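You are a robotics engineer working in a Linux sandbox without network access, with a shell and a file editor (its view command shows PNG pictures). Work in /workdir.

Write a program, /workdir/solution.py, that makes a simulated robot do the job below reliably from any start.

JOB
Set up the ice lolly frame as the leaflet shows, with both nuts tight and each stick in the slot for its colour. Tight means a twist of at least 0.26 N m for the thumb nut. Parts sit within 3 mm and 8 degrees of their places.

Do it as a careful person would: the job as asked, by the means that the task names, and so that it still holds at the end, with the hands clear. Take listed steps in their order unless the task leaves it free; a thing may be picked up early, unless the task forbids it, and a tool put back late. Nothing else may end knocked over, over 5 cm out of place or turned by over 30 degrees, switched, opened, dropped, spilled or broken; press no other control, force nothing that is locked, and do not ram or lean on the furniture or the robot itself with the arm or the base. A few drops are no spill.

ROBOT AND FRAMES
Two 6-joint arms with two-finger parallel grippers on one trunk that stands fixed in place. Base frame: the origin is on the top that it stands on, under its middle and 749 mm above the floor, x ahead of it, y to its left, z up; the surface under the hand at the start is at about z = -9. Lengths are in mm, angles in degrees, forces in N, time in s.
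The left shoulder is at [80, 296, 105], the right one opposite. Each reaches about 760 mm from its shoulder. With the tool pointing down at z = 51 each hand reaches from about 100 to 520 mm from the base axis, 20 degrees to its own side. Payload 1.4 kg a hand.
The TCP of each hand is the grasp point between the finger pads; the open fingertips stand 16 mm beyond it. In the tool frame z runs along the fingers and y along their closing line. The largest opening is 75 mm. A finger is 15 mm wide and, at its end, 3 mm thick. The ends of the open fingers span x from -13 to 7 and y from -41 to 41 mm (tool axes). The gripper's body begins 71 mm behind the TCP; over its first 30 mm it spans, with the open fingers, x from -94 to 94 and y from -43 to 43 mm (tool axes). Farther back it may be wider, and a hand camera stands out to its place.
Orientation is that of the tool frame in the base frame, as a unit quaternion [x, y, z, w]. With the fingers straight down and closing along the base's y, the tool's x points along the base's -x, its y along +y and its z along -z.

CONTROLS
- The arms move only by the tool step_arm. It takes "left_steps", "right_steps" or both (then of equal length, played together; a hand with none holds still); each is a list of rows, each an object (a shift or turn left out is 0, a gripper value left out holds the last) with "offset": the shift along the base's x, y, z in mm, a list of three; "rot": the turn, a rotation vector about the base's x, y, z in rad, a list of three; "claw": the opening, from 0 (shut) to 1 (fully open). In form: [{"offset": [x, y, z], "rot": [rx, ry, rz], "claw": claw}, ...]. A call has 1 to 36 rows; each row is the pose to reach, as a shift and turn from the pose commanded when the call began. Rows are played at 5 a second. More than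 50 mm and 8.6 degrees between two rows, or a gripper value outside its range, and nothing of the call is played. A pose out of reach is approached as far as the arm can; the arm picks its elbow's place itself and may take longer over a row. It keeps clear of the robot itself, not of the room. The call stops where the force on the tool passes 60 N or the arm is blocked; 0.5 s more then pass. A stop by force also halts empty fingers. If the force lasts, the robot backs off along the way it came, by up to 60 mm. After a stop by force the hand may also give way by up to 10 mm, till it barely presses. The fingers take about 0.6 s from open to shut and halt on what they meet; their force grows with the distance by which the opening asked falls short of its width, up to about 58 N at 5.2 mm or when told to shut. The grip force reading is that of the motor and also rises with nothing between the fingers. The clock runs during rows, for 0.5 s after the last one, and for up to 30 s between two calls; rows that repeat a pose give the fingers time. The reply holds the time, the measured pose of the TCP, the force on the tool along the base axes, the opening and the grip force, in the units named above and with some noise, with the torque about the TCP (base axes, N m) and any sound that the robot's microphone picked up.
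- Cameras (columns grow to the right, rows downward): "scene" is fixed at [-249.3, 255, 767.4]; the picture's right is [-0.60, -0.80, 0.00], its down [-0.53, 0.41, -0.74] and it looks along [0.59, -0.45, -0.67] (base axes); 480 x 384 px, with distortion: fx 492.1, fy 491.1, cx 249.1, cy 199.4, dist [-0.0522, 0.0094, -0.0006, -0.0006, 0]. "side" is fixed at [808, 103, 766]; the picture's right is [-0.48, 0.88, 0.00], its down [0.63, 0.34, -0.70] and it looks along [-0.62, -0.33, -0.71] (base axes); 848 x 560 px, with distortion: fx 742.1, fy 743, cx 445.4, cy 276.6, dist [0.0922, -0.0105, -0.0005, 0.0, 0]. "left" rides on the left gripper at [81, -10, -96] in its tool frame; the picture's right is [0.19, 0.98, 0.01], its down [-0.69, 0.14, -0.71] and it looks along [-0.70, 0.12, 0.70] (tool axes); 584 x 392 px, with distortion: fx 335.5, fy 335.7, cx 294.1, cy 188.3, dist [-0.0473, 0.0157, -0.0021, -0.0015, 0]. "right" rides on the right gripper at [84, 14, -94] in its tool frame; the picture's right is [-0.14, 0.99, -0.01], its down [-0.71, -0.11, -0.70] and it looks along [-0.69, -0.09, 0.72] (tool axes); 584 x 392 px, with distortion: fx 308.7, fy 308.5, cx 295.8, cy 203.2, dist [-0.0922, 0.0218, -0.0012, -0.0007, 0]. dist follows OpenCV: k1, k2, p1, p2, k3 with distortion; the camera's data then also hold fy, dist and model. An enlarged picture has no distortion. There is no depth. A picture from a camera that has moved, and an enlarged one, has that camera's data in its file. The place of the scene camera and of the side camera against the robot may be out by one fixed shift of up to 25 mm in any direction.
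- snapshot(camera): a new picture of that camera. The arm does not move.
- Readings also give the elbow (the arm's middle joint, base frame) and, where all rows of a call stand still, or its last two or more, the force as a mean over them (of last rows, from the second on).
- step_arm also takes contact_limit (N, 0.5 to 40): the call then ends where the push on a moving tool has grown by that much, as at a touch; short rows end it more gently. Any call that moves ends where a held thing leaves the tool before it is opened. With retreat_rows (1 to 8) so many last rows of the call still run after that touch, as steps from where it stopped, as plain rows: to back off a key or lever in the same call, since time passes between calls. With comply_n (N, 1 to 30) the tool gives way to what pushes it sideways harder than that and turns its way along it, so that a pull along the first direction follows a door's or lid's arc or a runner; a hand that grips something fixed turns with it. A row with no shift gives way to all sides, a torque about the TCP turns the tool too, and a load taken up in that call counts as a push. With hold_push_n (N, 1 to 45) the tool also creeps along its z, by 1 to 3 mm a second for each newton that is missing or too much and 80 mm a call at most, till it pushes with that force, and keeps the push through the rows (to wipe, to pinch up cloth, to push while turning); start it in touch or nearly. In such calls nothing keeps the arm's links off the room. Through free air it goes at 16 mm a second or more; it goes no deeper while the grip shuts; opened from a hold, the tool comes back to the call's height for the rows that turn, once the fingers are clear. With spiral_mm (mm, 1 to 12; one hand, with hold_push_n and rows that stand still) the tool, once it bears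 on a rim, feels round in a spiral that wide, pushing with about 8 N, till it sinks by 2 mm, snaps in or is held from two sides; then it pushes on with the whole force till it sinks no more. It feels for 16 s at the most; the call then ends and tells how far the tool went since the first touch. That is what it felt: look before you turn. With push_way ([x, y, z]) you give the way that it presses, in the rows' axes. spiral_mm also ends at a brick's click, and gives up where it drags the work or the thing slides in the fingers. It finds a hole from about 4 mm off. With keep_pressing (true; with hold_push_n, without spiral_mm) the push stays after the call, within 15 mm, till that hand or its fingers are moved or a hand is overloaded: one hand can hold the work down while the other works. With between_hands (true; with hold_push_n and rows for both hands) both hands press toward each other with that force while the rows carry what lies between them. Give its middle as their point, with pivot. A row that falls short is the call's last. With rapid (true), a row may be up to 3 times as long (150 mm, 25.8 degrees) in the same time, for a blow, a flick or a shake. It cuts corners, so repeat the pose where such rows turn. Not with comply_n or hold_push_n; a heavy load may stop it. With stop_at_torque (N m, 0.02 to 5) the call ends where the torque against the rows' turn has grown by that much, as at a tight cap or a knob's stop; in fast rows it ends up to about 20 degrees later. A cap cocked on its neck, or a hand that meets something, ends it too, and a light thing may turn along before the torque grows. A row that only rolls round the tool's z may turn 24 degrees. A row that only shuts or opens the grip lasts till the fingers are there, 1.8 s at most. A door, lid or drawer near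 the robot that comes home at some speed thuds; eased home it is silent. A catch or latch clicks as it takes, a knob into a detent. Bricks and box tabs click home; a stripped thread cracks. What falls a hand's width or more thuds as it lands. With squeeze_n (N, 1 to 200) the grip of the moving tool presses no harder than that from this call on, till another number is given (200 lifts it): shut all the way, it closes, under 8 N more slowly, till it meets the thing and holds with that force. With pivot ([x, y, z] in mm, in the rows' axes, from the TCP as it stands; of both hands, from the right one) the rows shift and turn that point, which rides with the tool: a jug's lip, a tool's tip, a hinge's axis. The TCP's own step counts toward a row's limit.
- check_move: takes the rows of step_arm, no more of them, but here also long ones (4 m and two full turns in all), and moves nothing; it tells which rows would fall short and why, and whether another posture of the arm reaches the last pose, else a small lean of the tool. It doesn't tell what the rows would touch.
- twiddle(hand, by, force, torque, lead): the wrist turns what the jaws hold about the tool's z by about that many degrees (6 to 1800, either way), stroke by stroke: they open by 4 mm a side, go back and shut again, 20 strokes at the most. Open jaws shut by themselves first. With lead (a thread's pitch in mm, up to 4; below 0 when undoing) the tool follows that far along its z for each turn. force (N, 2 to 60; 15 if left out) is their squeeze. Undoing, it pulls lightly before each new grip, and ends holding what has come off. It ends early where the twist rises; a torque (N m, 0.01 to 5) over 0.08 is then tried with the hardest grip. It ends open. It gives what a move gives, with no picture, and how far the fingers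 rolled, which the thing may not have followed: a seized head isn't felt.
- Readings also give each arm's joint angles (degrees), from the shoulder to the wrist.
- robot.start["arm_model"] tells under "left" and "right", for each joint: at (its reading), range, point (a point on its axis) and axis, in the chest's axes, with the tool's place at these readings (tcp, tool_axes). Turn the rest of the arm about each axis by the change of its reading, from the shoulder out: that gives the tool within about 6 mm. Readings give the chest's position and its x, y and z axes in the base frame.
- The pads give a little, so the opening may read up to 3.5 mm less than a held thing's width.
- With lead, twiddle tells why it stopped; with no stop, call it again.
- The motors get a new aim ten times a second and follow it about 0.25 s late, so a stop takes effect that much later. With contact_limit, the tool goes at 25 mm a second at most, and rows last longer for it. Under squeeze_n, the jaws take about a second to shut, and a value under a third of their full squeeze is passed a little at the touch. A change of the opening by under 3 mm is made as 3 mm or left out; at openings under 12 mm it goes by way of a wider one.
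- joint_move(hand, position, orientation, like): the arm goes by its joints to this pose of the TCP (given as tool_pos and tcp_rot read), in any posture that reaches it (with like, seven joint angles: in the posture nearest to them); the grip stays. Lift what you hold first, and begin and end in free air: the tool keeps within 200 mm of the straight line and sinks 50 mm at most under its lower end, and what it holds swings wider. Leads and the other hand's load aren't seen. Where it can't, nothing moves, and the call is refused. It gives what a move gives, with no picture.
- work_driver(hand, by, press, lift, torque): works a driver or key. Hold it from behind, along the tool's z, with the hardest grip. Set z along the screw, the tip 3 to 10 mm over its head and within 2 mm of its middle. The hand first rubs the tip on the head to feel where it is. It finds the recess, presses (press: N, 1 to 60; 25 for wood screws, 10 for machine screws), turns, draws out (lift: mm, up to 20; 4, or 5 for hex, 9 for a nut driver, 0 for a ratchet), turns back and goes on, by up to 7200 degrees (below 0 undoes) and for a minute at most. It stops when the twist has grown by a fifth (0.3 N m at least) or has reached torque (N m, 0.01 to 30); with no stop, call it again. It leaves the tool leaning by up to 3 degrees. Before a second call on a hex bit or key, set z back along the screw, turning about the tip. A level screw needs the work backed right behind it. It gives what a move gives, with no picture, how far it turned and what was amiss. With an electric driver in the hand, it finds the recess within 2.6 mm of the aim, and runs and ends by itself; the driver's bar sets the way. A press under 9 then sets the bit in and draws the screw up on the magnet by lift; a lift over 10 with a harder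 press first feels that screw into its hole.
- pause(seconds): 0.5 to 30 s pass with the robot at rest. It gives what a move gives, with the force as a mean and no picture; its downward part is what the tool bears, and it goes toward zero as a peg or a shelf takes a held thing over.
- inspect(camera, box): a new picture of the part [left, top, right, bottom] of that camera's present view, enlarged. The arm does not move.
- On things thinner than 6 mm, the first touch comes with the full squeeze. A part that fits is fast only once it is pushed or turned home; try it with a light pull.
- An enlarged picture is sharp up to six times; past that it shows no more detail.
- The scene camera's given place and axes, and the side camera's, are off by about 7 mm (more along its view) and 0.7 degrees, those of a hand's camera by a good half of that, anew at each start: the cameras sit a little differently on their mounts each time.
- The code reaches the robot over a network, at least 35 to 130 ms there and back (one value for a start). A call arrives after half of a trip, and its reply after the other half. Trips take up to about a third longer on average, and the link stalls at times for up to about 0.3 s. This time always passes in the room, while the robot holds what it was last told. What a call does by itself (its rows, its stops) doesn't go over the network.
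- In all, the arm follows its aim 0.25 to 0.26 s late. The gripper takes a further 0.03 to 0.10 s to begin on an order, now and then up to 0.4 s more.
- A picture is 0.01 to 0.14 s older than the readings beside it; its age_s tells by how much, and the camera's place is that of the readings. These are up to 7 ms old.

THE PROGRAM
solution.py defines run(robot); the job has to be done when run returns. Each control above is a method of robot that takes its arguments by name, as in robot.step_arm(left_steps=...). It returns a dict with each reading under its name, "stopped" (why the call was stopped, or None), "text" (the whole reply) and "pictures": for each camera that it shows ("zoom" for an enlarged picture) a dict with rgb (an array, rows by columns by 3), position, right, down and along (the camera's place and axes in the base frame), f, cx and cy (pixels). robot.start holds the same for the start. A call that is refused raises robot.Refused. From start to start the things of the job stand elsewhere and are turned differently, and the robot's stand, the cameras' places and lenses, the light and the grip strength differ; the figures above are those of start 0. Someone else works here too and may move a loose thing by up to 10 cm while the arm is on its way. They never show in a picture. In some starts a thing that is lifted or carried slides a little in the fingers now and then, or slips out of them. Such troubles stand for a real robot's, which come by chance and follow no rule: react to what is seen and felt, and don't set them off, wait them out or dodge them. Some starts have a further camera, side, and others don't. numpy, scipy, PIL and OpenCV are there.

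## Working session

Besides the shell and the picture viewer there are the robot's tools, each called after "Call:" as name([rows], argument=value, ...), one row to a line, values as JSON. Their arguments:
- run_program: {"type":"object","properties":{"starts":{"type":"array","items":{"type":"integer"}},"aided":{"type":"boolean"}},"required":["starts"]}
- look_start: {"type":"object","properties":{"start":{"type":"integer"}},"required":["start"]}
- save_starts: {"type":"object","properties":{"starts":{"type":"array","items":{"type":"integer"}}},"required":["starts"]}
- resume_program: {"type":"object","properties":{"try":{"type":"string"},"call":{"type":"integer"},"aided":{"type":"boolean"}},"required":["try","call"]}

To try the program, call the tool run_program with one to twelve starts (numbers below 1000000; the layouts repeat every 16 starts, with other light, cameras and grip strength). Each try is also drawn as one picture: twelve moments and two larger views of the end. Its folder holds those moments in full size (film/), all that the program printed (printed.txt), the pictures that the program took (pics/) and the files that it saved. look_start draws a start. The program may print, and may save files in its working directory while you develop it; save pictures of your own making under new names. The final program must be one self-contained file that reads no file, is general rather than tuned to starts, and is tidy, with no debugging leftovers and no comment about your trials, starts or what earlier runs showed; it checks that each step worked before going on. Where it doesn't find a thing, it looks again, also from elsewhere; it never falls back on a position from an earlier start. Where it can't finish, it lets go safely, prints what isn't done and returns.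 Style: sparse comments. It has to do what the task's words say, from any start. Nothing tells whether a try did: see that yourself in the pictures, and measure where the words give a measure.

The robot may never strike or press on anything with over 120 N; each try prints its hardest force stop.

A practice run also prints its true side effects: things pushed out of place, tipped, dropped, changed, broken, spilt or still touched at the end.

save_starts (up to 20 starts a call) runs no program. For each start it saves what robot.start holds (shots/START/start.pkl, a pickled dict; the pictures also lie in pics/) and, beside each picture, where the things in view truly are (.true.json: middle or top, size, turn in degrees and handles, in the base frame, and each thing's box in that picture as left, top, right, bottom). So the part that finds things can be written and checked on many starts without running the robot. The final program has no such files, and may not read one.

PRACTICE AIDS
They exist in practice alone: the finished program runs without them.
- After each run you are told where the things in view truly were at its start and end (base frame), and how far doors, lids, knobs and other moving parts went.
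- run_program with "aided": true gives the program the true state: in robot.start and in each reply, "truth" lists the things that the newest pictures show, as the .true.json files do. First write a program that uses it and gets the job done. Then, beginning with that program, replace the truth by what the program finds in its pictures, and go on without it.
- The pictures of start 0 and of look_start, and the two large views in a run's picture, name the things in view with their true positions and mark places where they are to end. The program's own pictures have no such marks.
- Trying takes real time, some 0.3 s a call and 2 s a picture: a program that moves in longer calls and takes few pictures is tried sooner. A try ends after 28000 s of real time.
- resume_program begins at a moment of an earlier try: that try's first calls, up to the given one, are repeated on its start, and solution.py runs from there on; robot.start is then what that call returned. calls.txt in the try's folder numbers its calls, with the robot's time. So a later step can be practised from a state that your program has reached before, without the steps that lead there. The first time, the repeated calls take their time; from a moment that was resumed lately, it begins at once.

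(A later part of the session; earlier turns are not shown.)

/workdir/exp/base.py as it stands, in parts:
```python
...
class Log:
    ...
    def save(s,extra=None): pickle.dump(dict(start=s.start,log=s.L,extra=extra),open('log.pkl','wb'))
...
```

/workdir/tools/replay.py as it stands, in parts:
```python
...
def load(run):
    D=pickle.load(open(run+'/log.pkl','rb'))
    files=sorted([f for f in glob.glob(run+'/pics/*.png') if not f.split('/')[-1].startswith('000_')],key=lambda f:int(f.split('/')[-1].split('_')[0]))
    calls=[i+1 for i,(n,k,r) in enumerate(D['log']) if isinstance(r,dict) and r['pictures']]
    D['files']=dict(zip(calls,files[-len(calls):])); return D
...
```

View /tmp/a.png

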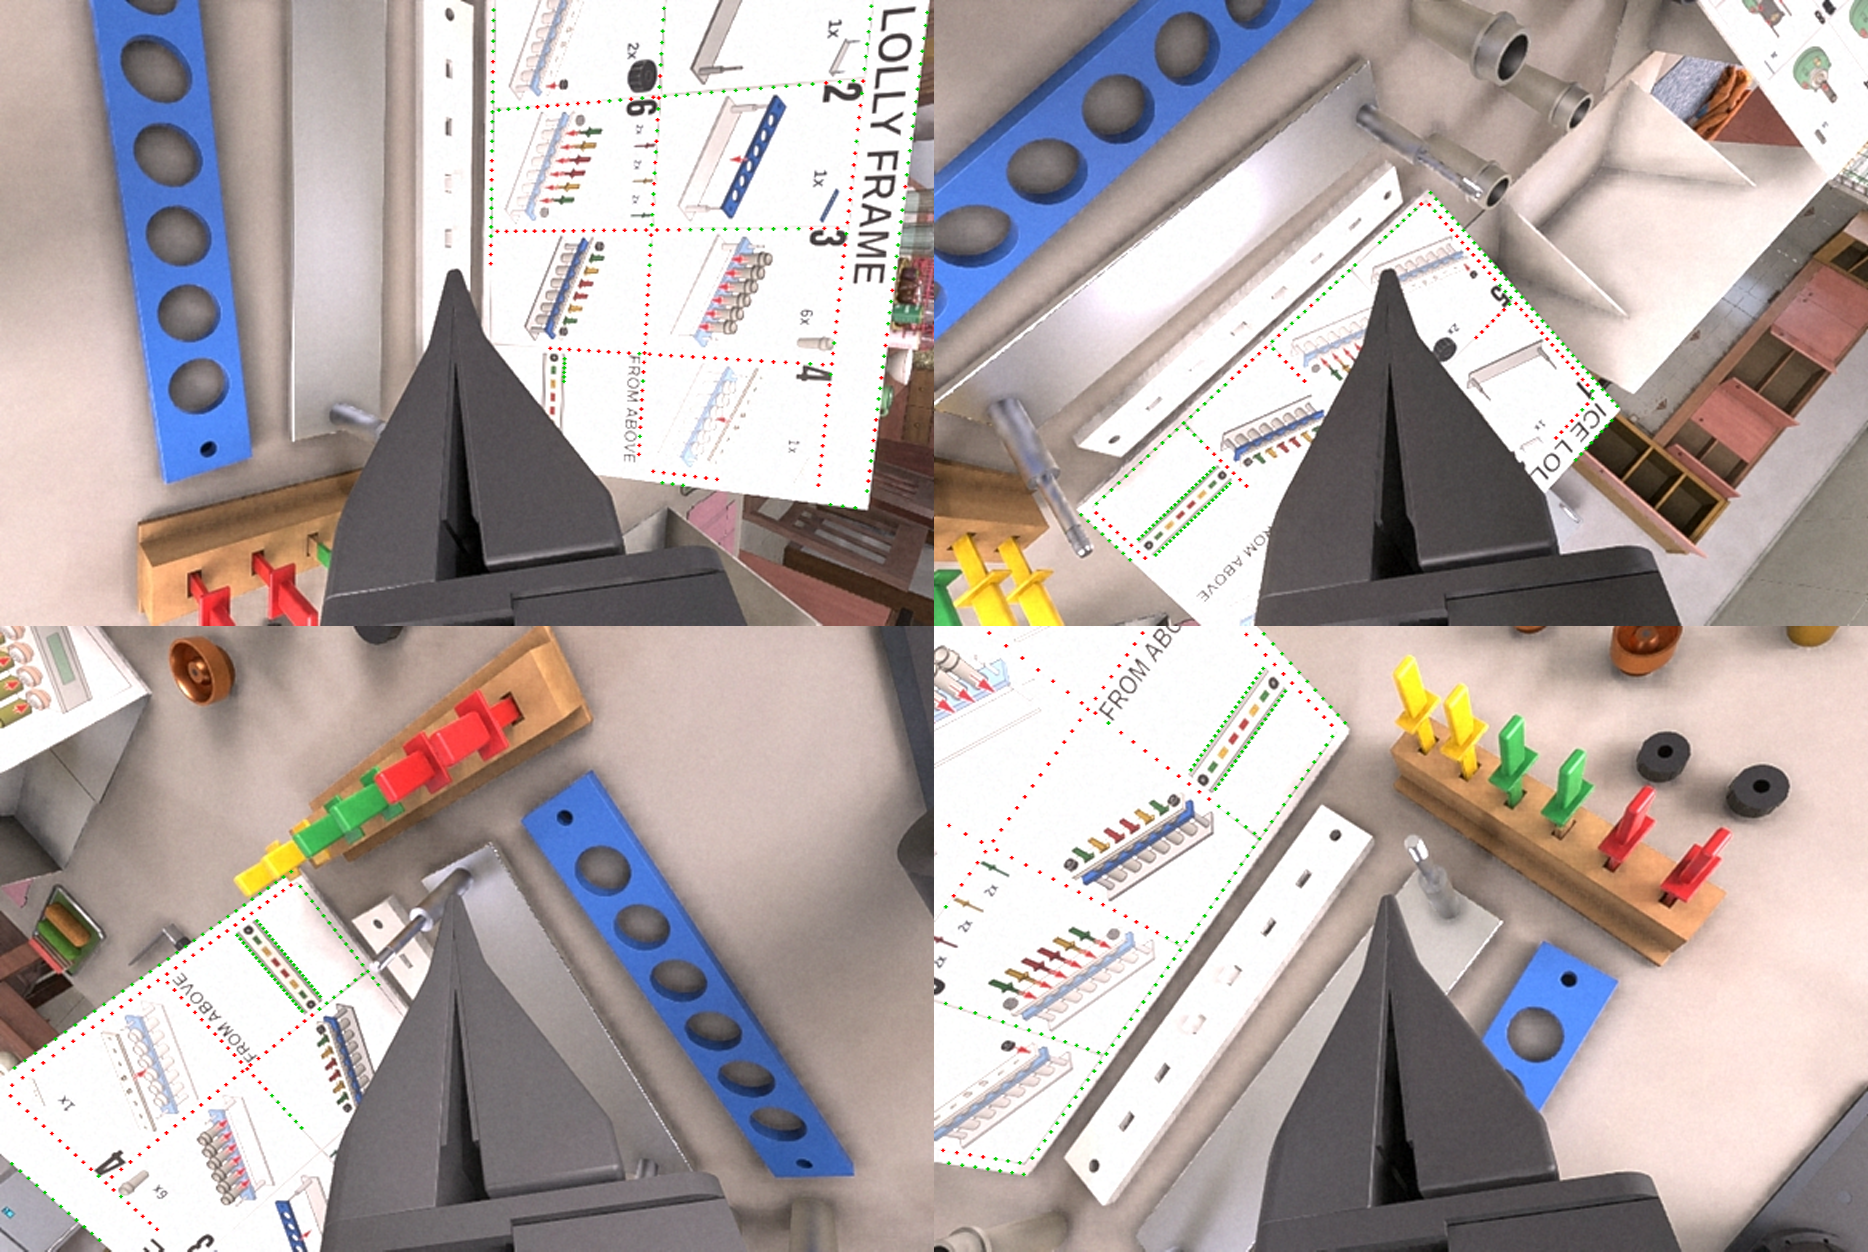

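```bash
cd /workdir && export OMP_NUM_THREADS=1 && cat runs/044_start200/pics/004_zoom.json; cat > tools/leaf.py <<'E'
# leaf.py BATCH : the leaflet's plan view (first enlarged picture, turned so that the robot's left is left) and the end of each run
import sys,glob,json,cv2,numpy as np
from PIL import Image
rows=[]
for run in sorted(glob.glob(f'/workdir/runs/{sys.argv[1]}_*')):
    fs=sorted(glob.glob(run+'/pics/*_zoom.json'),key=lambda f:int(f.split('/')[-1].split('_')[0]))
    f=next((f for f in fs if json.load(open(f))['f']>480),None)
    if not f: continue
    J=json.load(open(f)); im=np.array(Image.open(f[:-4]+'png').convert('RGB'))
    a=np.degrees(np.arctan2(-J['down'][1],-J['right'][1]))
    M=cv2.getRotationMatrix2D((im.shape[1]/2,im.shape[0]/2),a,0.75); M[:,2]+=np.array([190,110])-np.array(im.shape[1::-1])/2
    t=cv2.warpAffine(im,M,(380,220)); cv2.putText(t,run.split('start')[-1],(4,20),0,.7,(255,0,255),2)
    e=np.array(Image.open(sorted(glob.glob(run+'/film/*.png'))[11]).convert('RGB')); e=cv2.resize(e,(275,220),interpolation=cv2.INTER_AREA)
    rows.append(np.hstack([t,e]))
while len(rows)%2: rows.append(0*rows[0])
Image.fromarray(np.vstack([np.hstack(rows[i:i+2]) for i in range(0,len(rows),2)])).save('/tmp/a.png')
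E
ls runs/044_start200/film; python3 tools/leaf.py 044
```

```text
{"position": [178.6, 233.1, 291.0], "right": [-0.2043, 0.9389, -0.2771], "down": [0.336, 0.3331, 0.881], "along": [0.9194, 0.0869, -0.3835], "f": 289.4, "cx": 296.6, "cy": 193.2, "age_s": 0.138}00_0s.png
01_55s.png
02_98s.png
03_131s.png
04_202s.png
05_284s.png
06_394s.png
07_552s.png
08_773s.png
09_908s.png
10_1061s.png
11_1221s.png
```

View /tmp/a.png

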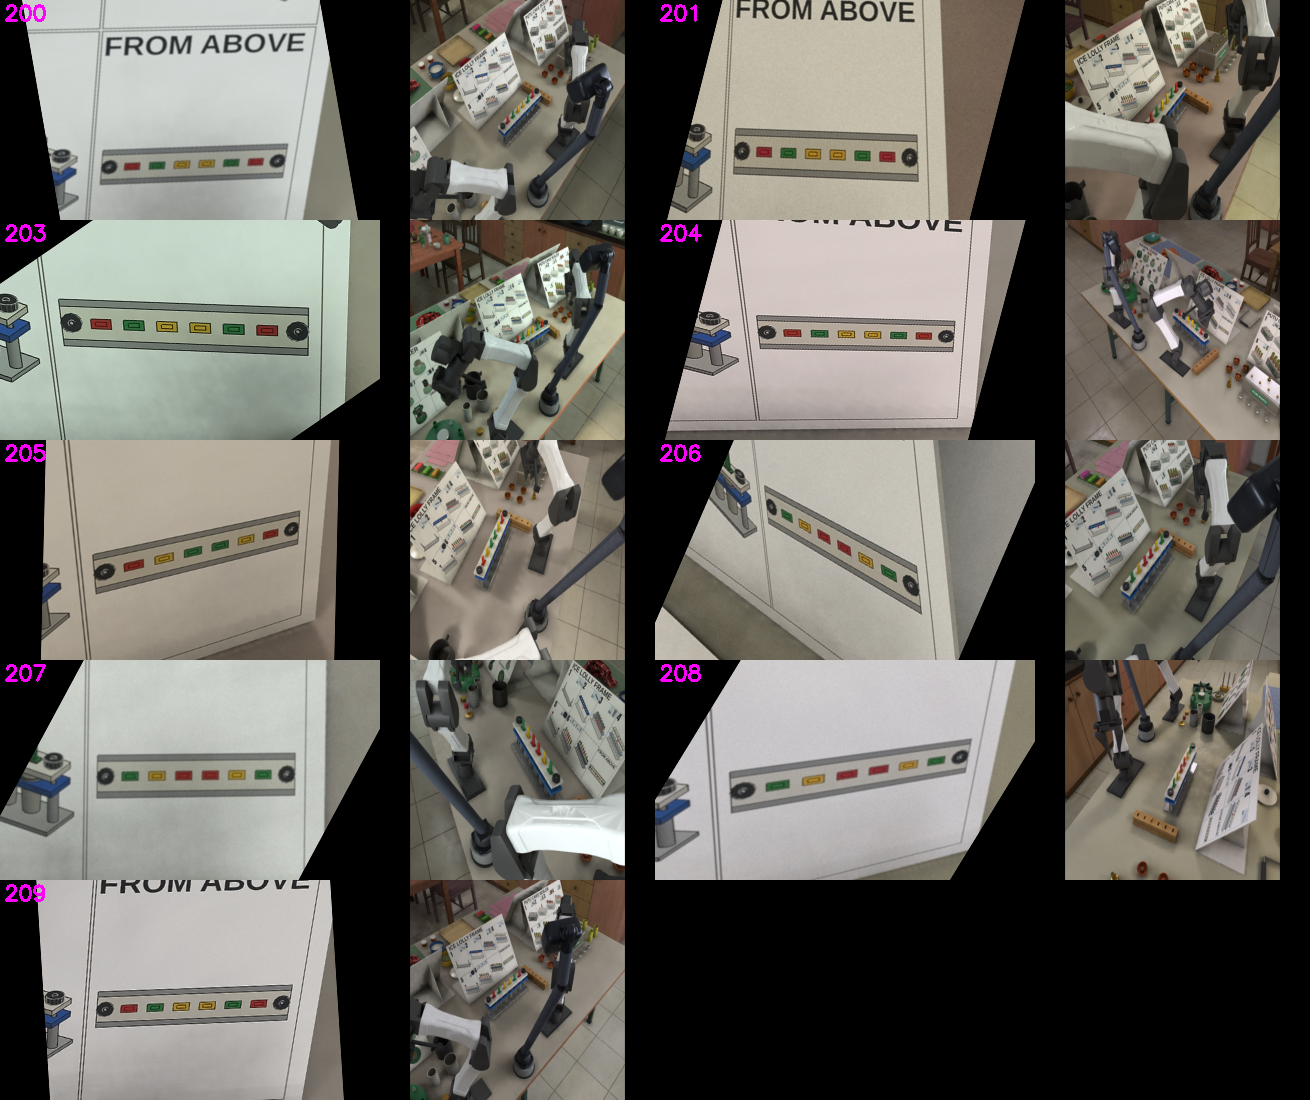

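Call:
save_starts(starts=[202,300,301,302,303,304,305,306,307,308,309,310,311,312,313,314,315,316,317,318])

```text
shots/202: start.pkl, pics/000_scene.true.json, pics/000_right.true.json, pics/000_left.true.json, pics/000_side.true.json
shots/300: start.pkl, pics/000_scene.true.json, pics/000_right.true.json, pics/000_left.true.json, pics/000_side.true.json
shots/301: start.pkl, pics/000_scene.true.json, pics/000_right.true.json, pics/000_left.true.json, pics/000_side.true.json
shots/302: start.pkl, pics/000_scene.true.json, pics/000_right.true.json, pics/000_left.true.json, pics/000_side.true.json
shots/303: start.pkl, pics/000_scene.true.json, pics/000_right.true.json, pics/000_left.true.json, pics/000_side.true.json
shots/304: start.pkl, pics/000_scene.true.json, pics/000_right.true.json, pics/000_left.true.json, pics/000_side.true.json
shots/305: start.pkl, pics/000_scene.true.json, pics/000_right.true.json, pics/000_left.true.json, pics/000_side.true.json
shots/306: start.pkl, pics/000_scene.true.json, pics/000_right.true.json, pics/000_left.true.json, pics/000_side.true.json
shots/307: start.pkl, pics/000_scene.true.json, pics/000_right.true.json, pics/000_left.true.json, pics/000_side.true.json
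shots/308: start.pkl, pics/000_scene.true.json, pics/000_right.true.json, pics/000_left.true.json, pics/000_side.true.json
shots/309: start.pkl, pics/000_scene.true.json, pics/000_right.true.json, pics/000_left.true.json, pics/000_side.true.json
shots/310: start.pkl, pics/000_scene.true.json, pics/000_right.true.json, pics/000_left.true.json, pics/000_side.true.json
shots/311: start.pkl, pics/000_scene.true.json, pics/000_right.true.json, pics/000_left.true.json, pics/000_side.true.json
shots/312: start.pkl, pics/000_scene.true.json, pics/000_right.true.json, pics/000_left.true.json, pics/000_side.true.json
shots/313: start.pkl, pics/000_scene.true.json, pics/000_right.true.json, pics/000_left.true.json, pics/000_side.true.json
shots/314: start.pkl, pics/000_scene.true.json, pics/000_right.true.json, pics/000_left.true.json, pics/000_side.true.json
shots/315: start.pkl, pics/000_scene.true.json, pics/000_right.true.json, pics/000_left.true.json, pics/000_side.true.json
shots/316: start.pkl, pics/000_scene.true.json, pics/000_right.true.json, pics/000_left.true.json, pics/000_side.true.json
shots/317: start.pkl, pics/000_scene.true.json, pics/000_right.true.json, pics/000_left.true.json, pics/000_side.true.json
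shots/318: start.pkl, pics/000_scene.true.json, pics/000_right.true.json, pics/000_left.true.json, pics/000_side.true.json
```

```bash
cd /workdir; df -h . | tail -1; ls shots/300 shots/300/pics; python3 - <<'E'
import sys; sys.path.append('tools')
from replay import *
D=load('/workdir/runs/045_start202')
im=np.array(Image.open(D['files'][15]).convert('RGB'))
np.set_printoptions(linewidth=220)
print(im[190,398:416].T); print(im[20,405:425].T); print(im[270:290,480:500].reshape(-1,3).mean(0),im[270:290,480:500].reshape(-1,3).std(0))
E
```

```text
/dev/vda        252G   11G   71G  14% /
shots/300:
pics
start.pkl

shots/300/pics:
000_left.json
000_left.png
000_left.true.json
000_right.json
000_right.png
000_right.true.json
000_scene.json
000_scene.png
000_scene.true.json
000_side.json
000_side.png
000_side.true.json
[[255 253 255 255 255 255 255 255 255 255 254 255 255 252 255 255 255 255]
 [255 253 255 255 255 253 255 255 255 253 252 253 253 251 255 255 255 255]
 [255 253 255 255 255 255 255 255 254 254 254 255 255 251 255 255 255 255]]
[[255 255 255 254 254 255 255 251 255 211 255 255 255 255 255 250 253 254 254 255]
 [255 255 255 253 255 255 253 252 255 200 252 255 253 255 255 250 251 255 255 255]
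 [255 255 255 253 254 255 255 251 253 198 250 254 254 255 255 250 253 255 255 255]]
[250.075 249.74  249.86 ] [17.77862129 18.77557988 18.43964208]
```

Call:
save_starts(starts=[319,320,321,322,323,324,325,326,327,328,329,330,331,332,333,334,335,336,337,338])

```text
shots/319: start.pkl, pics/000_scene.true.json, pics/000_right.true.json, pics/000_left.true.json, pics/000_side.true.json
shots/320: start.pkl, pics/000_scene.true.json, pics/000_right.true.json, pics/000_left.true.json, pics/000_side.true.json
shots/321: start.pkl, pics/000_scene.true.json, pics/000_right.true.json, pics/000_left.true.json, pics/000_side.true.json
shots/322: start.pkl, pics/000_scene.true.json, pics/000_right.true.json, pics/000_left.true.json, pics/000_side.true.json
shots/323: start.pkl, pics/000_scene.true.json, pics/000_right.true.json, pics/000_left.true.json, pics/000_side.true.json
shots/324: start.pkl, pics/000_scene.true.json, pics/000_right.true.json, pics/000_left.true.json, pics/000_side.true.json
shots/325: start.pkl, pics/000_scene.true.json, pics/000_right.true.json, pics/000_left.true.json, pics/000_side.true.json
shots/326: start.pkl, pics/000_scene.true.json, pics/000_right.true.json, pics/000_left.true.json, pics/000_side.true.json
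shots/327: start.pkl, pics/000_scene.true.json, pics/000_right.true.json, pics/000_left.true.json, pics/000_side.true.json
shots/328: start.pkl, pics/000_scene.true.json, pics/000_right.true.json, pics/000_left.true.json, pics/000_side.true.json
shots/329: start.pkl, pics/000_scene.true.json, pics/000_right.true.json, pics/000_left.true.json, pics/000_side.true.json
shots/330: start.pkl, pics/000_scene.true.json, pics/000_right.true.json, pics/000_left.true.json, pics/000_side.true.json
shots/331: start.pkl, pics/000_scene.true.json, pics/000_right.true.json, pics/000_left.true.json, pics/000_side.true.json
shots/332: start.pkl, pics/000_scene.true.json, pics/000_right.true.json, pics/000_left.true.json, pics/000_side.true.json
shots/333: start.pkl, pics/000_scene.true.json, pics/000_right.true.json, pics/000_left.true.json, pics/000_side.true.json
shots/334: start.pkl, pics/000_scene.true.json, pics/000_right.true.json, pics/000_left.true.json, pics/000_side.true.json
shots/335: start.pkl, pics/000_scene.true.json, pics/000_right.true.json, pics/000_left.true.json, pics/000_side.true.json
shots/336: start.pkl, pics/000_scene.true.json, pics/000_right.true.json, pics/000_left.true.json, pics/000_side.true.json
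shots/337: start.pkl, pics/000_scene.true.json, pics/000_right.true.json, pics/000_left.true.json, pics/000_side.true.json
shots/338: start.pkl, pics/000_scene.true.json, pics/000_right.true.json, pics/000_left.true.json, pics/000_side.true.json
```

Call:
save_starts(starts=[339,340,341,342,343,344,345,346,347,348,349,350,351,352,353,354,355,356,357,358])

```text
shots/339: start.pkl, pics/000_scene.true.json, pics/000_right.true.json, pics/000_left.true.json, pics/000_side.true.json
shots/340: start.pkl, pics/000_scene.true.json, pics/000_right.true.json, pics/000_left.true.json, pics/000_side.true.json
shots/341: start.pkl, pics/000_scene.true.json, pics/000_right.true.json, pics/000_left.true.json, pics/000_side.true.json
shots/342: start.pkl, pics/000_scene.true.json, pics/000_right.true.json, pics/000_left.true.json, pics/000_side.true.json
shots/343: start.pkl, pics/000_scene.true.json, pics/000_right.true.json, pics/000_left.true.json, pics/000_side.true.json
shots/344: start.pkl, pics/000_scene.true.json, pics/000_right.true.json, pics/000_left.true.json, pics/000_side.true.json
shots/345: start.pkl, pics/000_scene.true.json, pics/000_right.true.json, pics/000_left.true.json, pics/000_side.true.json
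shots/346: start.pkl, pics/000_scene.true.json, pics/000_right.true.json, pics/000_left.true.json, pics/000_side.true.json
shots/347: start.pkl, pics/000_scene.true.json, pics/000_right.true.json, pics/000_left.true.json, pics/000_side.true.json
shots/348: start.pkl, pics/000_scene.true.json, pics/000_right.true.json, pics/000_left.true.json, pics/000_side.true.json
shots/349: start.pkl, pics/000_scene.true.json, pics/000_right.true.json, pics/000_left.true.json, pics/000_side.true.json
shots/350: start.pkl, pics/000_scene.true.json, pics/000_right.true.json, pics/000_left.true.json, pics/000_side.true.json
shots/351: start.pkl, pics/000_scene.true.json, pics/000_right.true.json, pics/000_left.true.json, pics/000_side.true.json
shots/352: start.pkl, pics/000_scene.true.json, pics/000_right.true.json, pics/000_left.true.json, pics/000_side.true.json
shots/353: start.pkl, pics/000_scene.true.json, pics/000_right.true.json, pics/000_left.true.json, pics/000_side.true.json
shots/354: start.pkl, pics/000_scene.true.json, pics/000_right.true.json, pics/000_left.true.json, pics/000_side.true.json
shots/355: start.pkl, pics/000_scene.true.json, pics/000_right.true.json, pics/000_left.true.json, pics/000_side.true.json
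shots/356: start.pkl, pics/000_scene.true.json, pics/000_right.true.json, pics/000_left.true.json, pics/000_side.true.json
shots/357: start.pkl, pics/000_scene.true.json, pics/000_right.true.json, pics/000_left.true.json, pics/000_side.true.json
shots/358: start.pkl, pics/000_scene.true.json, pics/000_right.true.json, pics/000_left.true.json, pics/000_side.true.json
```

Call:
save_starts(starts=[359,360,361,362,363,364,365,366,367,368,369,370,371,372,373,374,375,376,377,378])

```text
shots/359: start.pkl, pics/000_scene.true.json, pics/000_right.true.json, pics/000_left.true.json, pics/000_side.true.json
shots/360: start.pkl, pics/000_scene.true.json, pics/000_right.true.json, pics/000_left.true.json, pics/000_side.true.json
shots/361: start.pkl, pics/000_scene.true.json, pics/000_right.true.json, pics/000_left.true.json, pics/000_side.true.json
shots/362: start.pkl, pics/000_scene.true.json, pics/000_right.true.json, pics/000_left.true.json, pics/000_side.true.json
shots/363: start.pkl, pics/000_scene.true.json, pics/000_right.true.json, pics/000_left.true.json, pics/000_side.true.json
shots/364: start.pkl, pics/000_scene.true.json, pics/000_right.true.json, pics/000_left.true.json, pics/000_side.true.json
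shots/365: start.pkl, pics/000_scene.true.json, pics/000_right.true.json, pics/000_left.true.json, pics/000_side.true.json
shots/366: start.pkl, pics/000_scene.true.json, pics/000_right.true.json, pics/000_left.true.json, pics/000_side.true.json
shots/367: start.pkl, pics/000_scene.true.json, pics/000_right.true.json, pics/000_left.true.json, pics/000_side.true.json
shots/368: start.pkl, pics/000_scene.true.json, pics/000_right.true.json, pics/000_left.true.json, pics/000_side.true.json
shots/369: start.pkl, pics/000_scene.true.json, pics/000_right.true.json, pics/000_left.true.json, pics/000_side.true.json
shots/370: start.pkl, pics/000_scene.true.json, pics/000_right.true.json, pics/000_left.true.json, pics/000_side.true.json
shots/371: start.pkl, pics/000_scene.true.json, pics/000_right.true.json, pics/000_left.true.json, pics/000_side.true.json
shots/372: start.pkl, pics/000_scene.true.json, pics/000_right.true.json, pics/000_left.true.json, pics/000_side.true.json
shots/373: start.pkl, pics/000_scene.true.json, pics/000_right.true.json, pics/000_left.true.json, pics/000_side.true.json
shots/374: start.pkl, pics/000_scene.true.json, pics/000_right.true.json, pics/000_left.true.json, pics/000_side.true.json
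shots/375: start.pkl, pics/000_scene.true.json, pics/000_right.true.json, pics/000_left.true.json, pics/000_side.true.json
shots/376: start.pkl, pics/000_scene.true.json, pics/000_right.true.json, pics/000_left.true.json, pics/000_side.true.json
shots/377: start.pkl, pics/000_scene.true.json, pics/000_right.true.json, pics/000_left.true.json, pics/000_side.true.json
shots/378: start.pkl, pics/000_scene.true.json, pics/000_right.true.json, pics/000_left.true.json, pics/000_side.true.json
```

Call:
save_starts(starts=[379,380,381,382,383,384,385,386,387,388,389,390,391,392,393,394,395,396,397,398])

```text
shots/379: start.pkl, pics/000_scene.true.json, pics/000_right.true.json, pics/000_left.true.json, pics/000_side.true.json
shots/380: start.pkl, pics/000_scene.true.json, pics/000_right.true.json, pics/000_left.true.json, pics/000_side.true.json
shots/381: start.pkl, pics/000_scene.true.json, pics/000_right.true.json, pics/000_left.true.json, pics/000_side.true.json
shots/382: start.pkl, pics/000_scene.true.json, pics/000_right.true.json, pics/000_left.true.json, pics/000_side.true.json
shots/383: start.pkl, pics/000_scene.true.json, pics/000_right.true.json, pics/000_left.true.json, pics/000_side.true.json
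shots/384: start.pkl, pics/000_scene.true.json, pics/000_right.true.json, pics/000_left.true.json, pics/000_side.true.json
shots/385: start.pkl, pics/000_scene.true.json, pics/000_right.true.json, pics/000_left.true.json, pics/000_side.true.json
shots/386: start.pkl, pics/000_scene.true.json, pics/000_right.true.json, pics/000_left.true.json, pics/000_side.true.json
shots/387: start.pkl, pics/000_scene.true.json, pics/000_right.true.json, pics/000_left.true.json, pics/000_side.true.json
shots/388: start.pkl, pics/000_scene.true.json, pics/000_right.true.json, pics/000_left.true.json, pics/000_side.true.json
shots/389: start.pkl, pics/000_scene.true.json, pics/000_right.true.json, pics/000_left.true.json, pics/000_side.true.json
shots/390: start.pkl, pics/000_scene.true.json, pics/000_right.true.json, pics/000_left.true.json, pics/000_side.true.json
shots/391: start.pkl, pics/000_scene.true.json, pics/000_right.true.json, pics/000_left.true.json, pics/000_side.true.json
shots/392: start.pkl, pics/000_scene.true.json, pics/000_right.true.json, pics/000_left.true.json, pics/000_side.true.json
shots/393: start.pkl, pics/000_scene.true.json, pics/000_right.true.json, pics/000_left.true.json, pics/000_side.true.json
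shots/394: start.pkl, pics/000_scene.true.json, pics/000_right.true.json, pics/000_left.true.json, pics/000_side.true.json
shots/395: start.pkl, pics/000_scene.true.json, pics/000_right.true.json, pics/000_left.true.json, pics/000_side.true.json
shots/396: start.pkl, pics/000_scene.true.json, pics/000_right.true.json, pics/000_left.true.json, pics/000_side.true.json
shots/397: start.pkl, pics/000_scene.true.json, pics/000_right.true.json, pics/000_left.true.json, pics/000_side.true.json
shots/398: start.pkl, pics/000_scene.true.json, pics/000_right.true.json, pics/000_left.true.json, pics/000_side.true.json
```

```bash
cd /workdir && export OMP_NUM_THREADS=1 && cat > tools/screen.py <<'E'
import glob,cv2,json,numpy as np
from PIL import Image
R={}
for d in glob.glob('/workdir/shots/*')+glob.glob('/workdir/runs/0[34]*_start*'):
    s=d.split('/')[-1].split('start')[-1]
    if not s.isdigit(): continue
    s=int(s); side='left' if s%16 in (3,15) else 'right'
    try: im=np.array(Image.open(f'{d}/pics/000_{side}.png').convert('RGB')).astype(np.float32); J=json.load(open(f'{d}/pics/000_{side}.json'))
    except Exception: continue
    if s in R: continue
    g=im.mean(2); hp=g-cv2.GaussianBlur(g,(0,0),1.2); noise=1.48*np.median(abs(hp))
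    a=cv2.GaussianBlur(g,(0,0),0.5); b=cv2.GaussianBlur(g,(0,0),2); gr=lambda x:np.hypot(cv2.Sobel(x,5,1,0),cv2.Sobel(x,5,0,1))
    m=gr(b)>np.percentile(gr(b),97); sharp=np.percentile(gr(a)[m]/gr(b)[m],85)
    top=im[g>np.percentile(g,60)].mean(0)
    R[s]=dict(p90=np.percentile(g,90),p50=np.median(g),p15=np.percentile(g,15),noise=noise/np.percentile(g,80)*100,sharp=sharp,rb=top[0]/top[2],gm=2*top[1]/(top[0]+top[2]),f=J['f'],fov=im.shape[1]/J['f'],file=f'{d}/pics/000_{side}.png')
if __name__=='__main__':
    print(len(R),{k:round(float(v),2) for k,v in R[202].items() if k!='file'})
    for k in list(R[202])[:-1]:
        o=sorted(R,key=lambda s:R[s][k]); print(k,'low',[(s,round(float(R[s][k]),2)) for s in o[:5]],'med',round(float(R[o[len(o)//2]][k]),2),'high',[(s,round(float(R[s][k]),2)) for s in o[::-1][:6]])
E
python3 tools/screen.py
```

```text
181 {'p90': 213.33, 'p50': 192.33, 'p15': 105.0, 'noise': 0.9, 'sharp': 2.41, 'rb': 1.11, 'gm': 1.06, 'f': 337.3, 'fov': 1.73}
p90 low [(16, 107.0), (6, 107.67), (377, 108.0), (314, 112.67), (313, 116.33)] med 161.0 high [(308, 251.33), (323, 237.33), (335, 235.67), (363, 223.0), (357, 222.67), (332, 221.0)]
p50 low [(15, 77.67), (307, 79.33), (31, 79.67), (127, 83.33), (317, 84.0)] med 123.0 high [(202, 192.33), (145, 187.67), (320, 186.67), (357, 182.0), (30, 176.67), (336, 174.33)]
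p15 low [(307, 31.33), (147, 37.67), (377, 38.0), (35, 40.67), (15, 40.67)] med 60.67 high [(202, 105.0), (320, 100.02), (357, 92.0), (30, 88.67), (336, 86.0), (18, 84.33)]
noise low [(30, 0.38), (308, 0.39), (329, 0.39), (336, 0.4), (146, 0.42)] med 0.81 high [(115, 2.04), (313, 1.84), (302, 1.81), (317, 1.75), (365, 1.64), (201, 1.63)]
sharp low [(207, 1.88), (304, 1.91), (147, 1.92), (316, 1.92), (364, 1.95)] med 2.38 high [(359, 2.96), (10, 2.92), (341, 2.86), (125, 2.84), (360, 2.84), (209, 2.83)]
rb low [(300, 0.92), (141, 0.92), (12, 0.97), (395, 0.97), (11, 0.98)] med 1.15 high [(343, 1.39), (32, 1.37), (334, 1.36), (29, 1.35), (313, 1.33), (367, 1.33)]
gm low [(353, 0.93), (374, 0.94), (201, 0.95), (0, 0.95), (368, 0.95)] med 1.03 high [(2, 1.17), (23, 1.15), (208, 1.15), (345, 1.12), (394, 1.12), (134, 1.12)]
f low [(391, 286.3), (125, 287.4), (208, 291.4), (148, 292.1), (15, 292.4)] med 337.1 high [(385, 397.9), (115, 389.7), (25, 385.2), (135, 383.0), (358, 382.6), (340, 381.5)]
fov low [(385, 1.47), (115, 1.5), (25, 1.52), (135, 1.52), (358, 1.53)] med 1.73 high [(391, 2.04), (125, 2.03), (208, 2.0), (148, 2.0), (15, 2.0), (140, 1.99)]
```

```bash
cd /workdir && export OMP_NUM_THREADS=1 && python3 - <<'E'
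import sys; sys.path.append('tools')
from screen import *
T=[]
for s in (202,320,357,336,308,323,335,363,332,145,377,313,317,307,304,316,343,300,353,385):
    im=cv2.resize(np.array(Image.open(R[s]['file']).convert('RGB')),(280,188),interpolation=cv2.INTER_AREA); cv2.putText(im,str(s),(4,180),0,.7,(255,255,0),2); T.append(im)
Image.fromarray(np.vstack([np.hstack(T[i:i+5]) for i in range(0,20,5)])).save('/tmp/a.png')
E
cat tools/ed.py; cat src/d_motion.py
```

```text
A,B,C,D,E_,F,G=['/workdir/src/'+n+'.py' for n in ('a_geom','b_arm','c_vision','d_motion','e_survey','f_hand','g_job')]
def sub(f,a,b):
    s=open(f).read(); assert s.count(a)==1,(s.count(a),a); open(f,'w').write(s.replace(a,b))
def cut(f,a,b,new):
    s=open(f).read(); i=s.index(a); j=s.index(b,i) if b else len(s); open(f,'w').write(s[:i]+new+s[j:])


# ---------------------------------------------------------------- free motion

TRUNK = [Round(0, 80, 60), Solid([(x + dx, dy, z) for x, z in ((-10, 80), (-110, 500)) for dx in (-35, 35) for dy in (-30, 30)])]
ARM_FOOT = [block(38, 102, 0, 20), Round(20, 150, 48)]
PARKED = np.array([-50.0, -30, 95, 80, 90, 0])


class Mover:
    """Moves the arms clear of the things, the robot and each other."""

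    def __init__(self, world, arms):
        self.world, self.arms = world, arms
        self.postures = world.random.uniform((-115, -45, 35, 25, 35, -112), (115, 55, 150, 85, 145, 112), (9000, 6))
        self.visited, self.blanks = {arm: [arm.q] for arm in arms}, {}

    def skin(self, thing):
        points = np.vstack([part for solid in thing.solids for part in (solid.corners[::2], solid.fixed[::3, :3])])
        return points * self.world.scale

    def balls(self, arm, width):
        balls = hand_balls(width, arm.mount[:3, 3])
        if thing := arm.held:
            balls = np.vstack([balls, np.pad(carry(thing.seat, self.skin(thing)), ((0, 0), (0, 1)))])
        return balls

    def gaps(self, points, radii, ignore):
        """For each set of balls, the least distance to the things and to the robot's fixed parts."""
        radii = np.broadcast_to(radii, points.shape[:-1])
        gaps = np.full(radii.shape, 30.0)
        bodies = [(self.world.placing(t), t.solids) for t in self.world.things if t not in ignore]
        bodies += [(np.eye(4), TRUNK)] + [(frame((*a.points[0, :2], 0)), ARM_FOOT) for a in self.arms]
        for placing, solids in bodies:
            corners = carry(placing, np.vstack([solid.corners for solid in solids]))
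            near = np.maximum(corners.min(0) - points, points - corners.max(0)).max(-1) < radii + 30
            local = carry(inv(placing), points[near])
            gaps[near] = np.minimum(gaps[near], np.min([solid.distance(local) for solid in solids], 0) - radii[near])
        return gaps.min(1)

    def clearance(self, arm, q, balls, ignore=()):
        """For each posture, the least distance from the balls to anything but the table."""
        tools, _, joints = arm.true_chain(q)
        points, radii = carry(tools, balls[:, :3]), balls[:, 3]
        gaps = self.gaps(points, radii, [arm.held, *ignore])
        other = next(a for a in self.arms if a is not arm)
        tool, _, bends = other.true_chain(other.q)
        limbs = [(joints[:, 1:2], joints[:, 2:3], 38), (bends[1], bends[2], 60), (bends[2], bends[3], 70),
                 (bends[3], tool[:3, 3], 110)]
        for a, b, radius in limbs:
            part = np.clip(((points - a) * (b - a)).sum(-1, keepdims=True) / ((b - a) ** 2).sum(-1, keepdims=True), 0, 1)
            gaps = np.minimum(gaps, (norm(points - a - part * (b - a), axis=-1) - radius - radii).min(1))
        return gaps

    def headroom(self, arm, q, balls):
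        """Height of the lowest ball, and the distance kept from the row of leaning leaflets."""
        points = carry(arm.true_chain(q)[0], balls[:, :3])
        leaflets = self.world.all("leaflet")
        local = carry(inv(leaflets[0].pose if leaflets else frame((320, 0, 0), (0, 0, -90))), points)
        beside = np.clip(abs(local[..., 0]) - 300, 0, 80) * bool(leaflets)
        ahead = 0.5 * local[..., 2] - 0.87 * (local[..., 1] + beside)
        return (points[..., 2] - balls[:, 3]).min(-1), (ahead - balls[:, 3]).min(-1)

    def lookouts(self, arm):
        """Postures that are well above everything."""
        height, ahead = self.headroom(arm, self.postures, self.balls(arm, arm.width)[::-3])
        return self.postures[(height > (150 if arm.calibrated else 170)) & (ahead > 20)]

    def route(self, arm, goal, width):
        balls = self.balls(arm, max(arm.width, width or 0))
        ends = np.array([arm.aim, goal])
        gaps, places = self.clearance(arm, ends, balls), arm.chain(ends)[0][:, :3, 3]
        wanted = np.minimum((14, 120, 10), np.min([gaps, *self.headroom(arm, ends, balls)], 1) - 2)

        def free(a, b):
            path = arm.sweep(a, b, 10, 3)
            away = norm(arm.chain(path)[0][:, None, :3, 3] - places, axis=-1)
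            margins = np.array([self.clearance(arm, path, balls), *self.headroom(arm, path, balls)])
            return (margins.min(1) > wanted).all() and (margins[0] > (gaps - 3 + away / 4).min(1).clip(max=4)).all()

        if free(*ends):
            return [goal]
        for spread in (8, 16, 30):
            shifts = spread * self.world.random.normal((0, -1, 0, -1, 0, 0), (0.3, 1, 1, 1, 1, 0.6), (40, 6))
            for shift in shifts[np.argsort(norm(shifts, axis=1))]:
                for stops in (ends.mean(0)[None] + shift, ends + shift):
                    stops = [ends[0], *np.clip(stops, arm.limits[0] + 2, arm.limits[1] - 2), goal]
                    if all(free(a, b) for a, b in zip(stops, stops[1:])):
                        return stops[1:]
        raise Trouble(f"no free way for the {arm.side} arm")

    def travel(self, arm, goal, width=None):
        stops = [arm.aim, *self.route(arm, goal, width)]
        pace = (22, 5.5) if arm.held else (32, 7.5)
        path = np.vstack([arm.aim] + [arm.sweep(a, b, *pace) for a, b in zip(stops, stops[1:])])
        eased = np.vstack([0.7 * path[0] + 0.3 * path[1], path[1:-1], 0.3 * path[-2] + 0.7 * goal, goal])
        arm.run(eased, width)
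        if abs(arm.q - goal).max() > 4:
            note("short", arm.q, goal, arm.reply["text"][:200])  #D
            arm.aim, arm.doubt = arm.q.copy(), 3
            raise Trouble(f"the {arm.side} arm fell short")
        arm.trim()

    def draw_back(self, arm):
        """Lifts the hand and draws it toward its own shoulder."""
        folded = np.array([arm.q[0], -20, 95, 72, 90, arm.q[5]])
        arm.run(arm.sweep(arm.aim, folded, 20), 0)
        self.blanks[arm] = arm.look()

    def park(self, arm):
        if abs(arm.aim - PARKED).max() > 1:
            self.travel(arm, PARKED)

    def make_way(self, arm):
        self.park(next(a for a in self.arms if a is not arm))

    def vantage(self, arm, points, weights=1.0, novelty=0.3):
        """Goes where the camera shows most of the points, from a new side if it can, and looks."""
        postures, blank = self.lookouts(arm), self.blanks[arm]
        some = self.world.random.permutation(len(points))[:150]
        points, weights = points[some], np.broadcast_to(weights, len(points))[some]
        cameras = arm.true_chain(postures)[0] @ arm.eye()
        local = carry(inv(cameras), points)
        pixels, distance = blank.project(carry(blank.pose, local))[0], norm(local, axis=-1)
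        seen = blank.inside(pixels, 12) & blank.at(blank.clear, pixels)
        steep = (cameras[:, None, 2, 3] - points[:, 2]) / distance
        worth = seen * np.minimum(1, 380 / distance) ** 2 * np.minimum(1, steep / 0.65) ** 2
        apart = norm((postures[:, None] - self.visited[arm]) / (40, 30, 30, 20, 25, 60), axis=-1)
        marks = worth @ weights / max((worth @ weights).max(), 1e-6) + novelty * np.minimum(apart.min(1) / 3, 1)
        marks -= abs(postures - arm.q).max(1) / 1500 + (apart.min(1) < 0.3)
        best = postures[np.argsort(-marks)[:60]]
        best = best[self.clearance(arm, best, self.balls(arm, arm.width)) > 25]
        if not len(best):
            raise Trouble(f"the {arm.side} arm has nowhere to look from")
        self.visited[arm].append(best[0])
        self.travel(arm, best[0], None if arm.held else 0)
        return arm.look()
```

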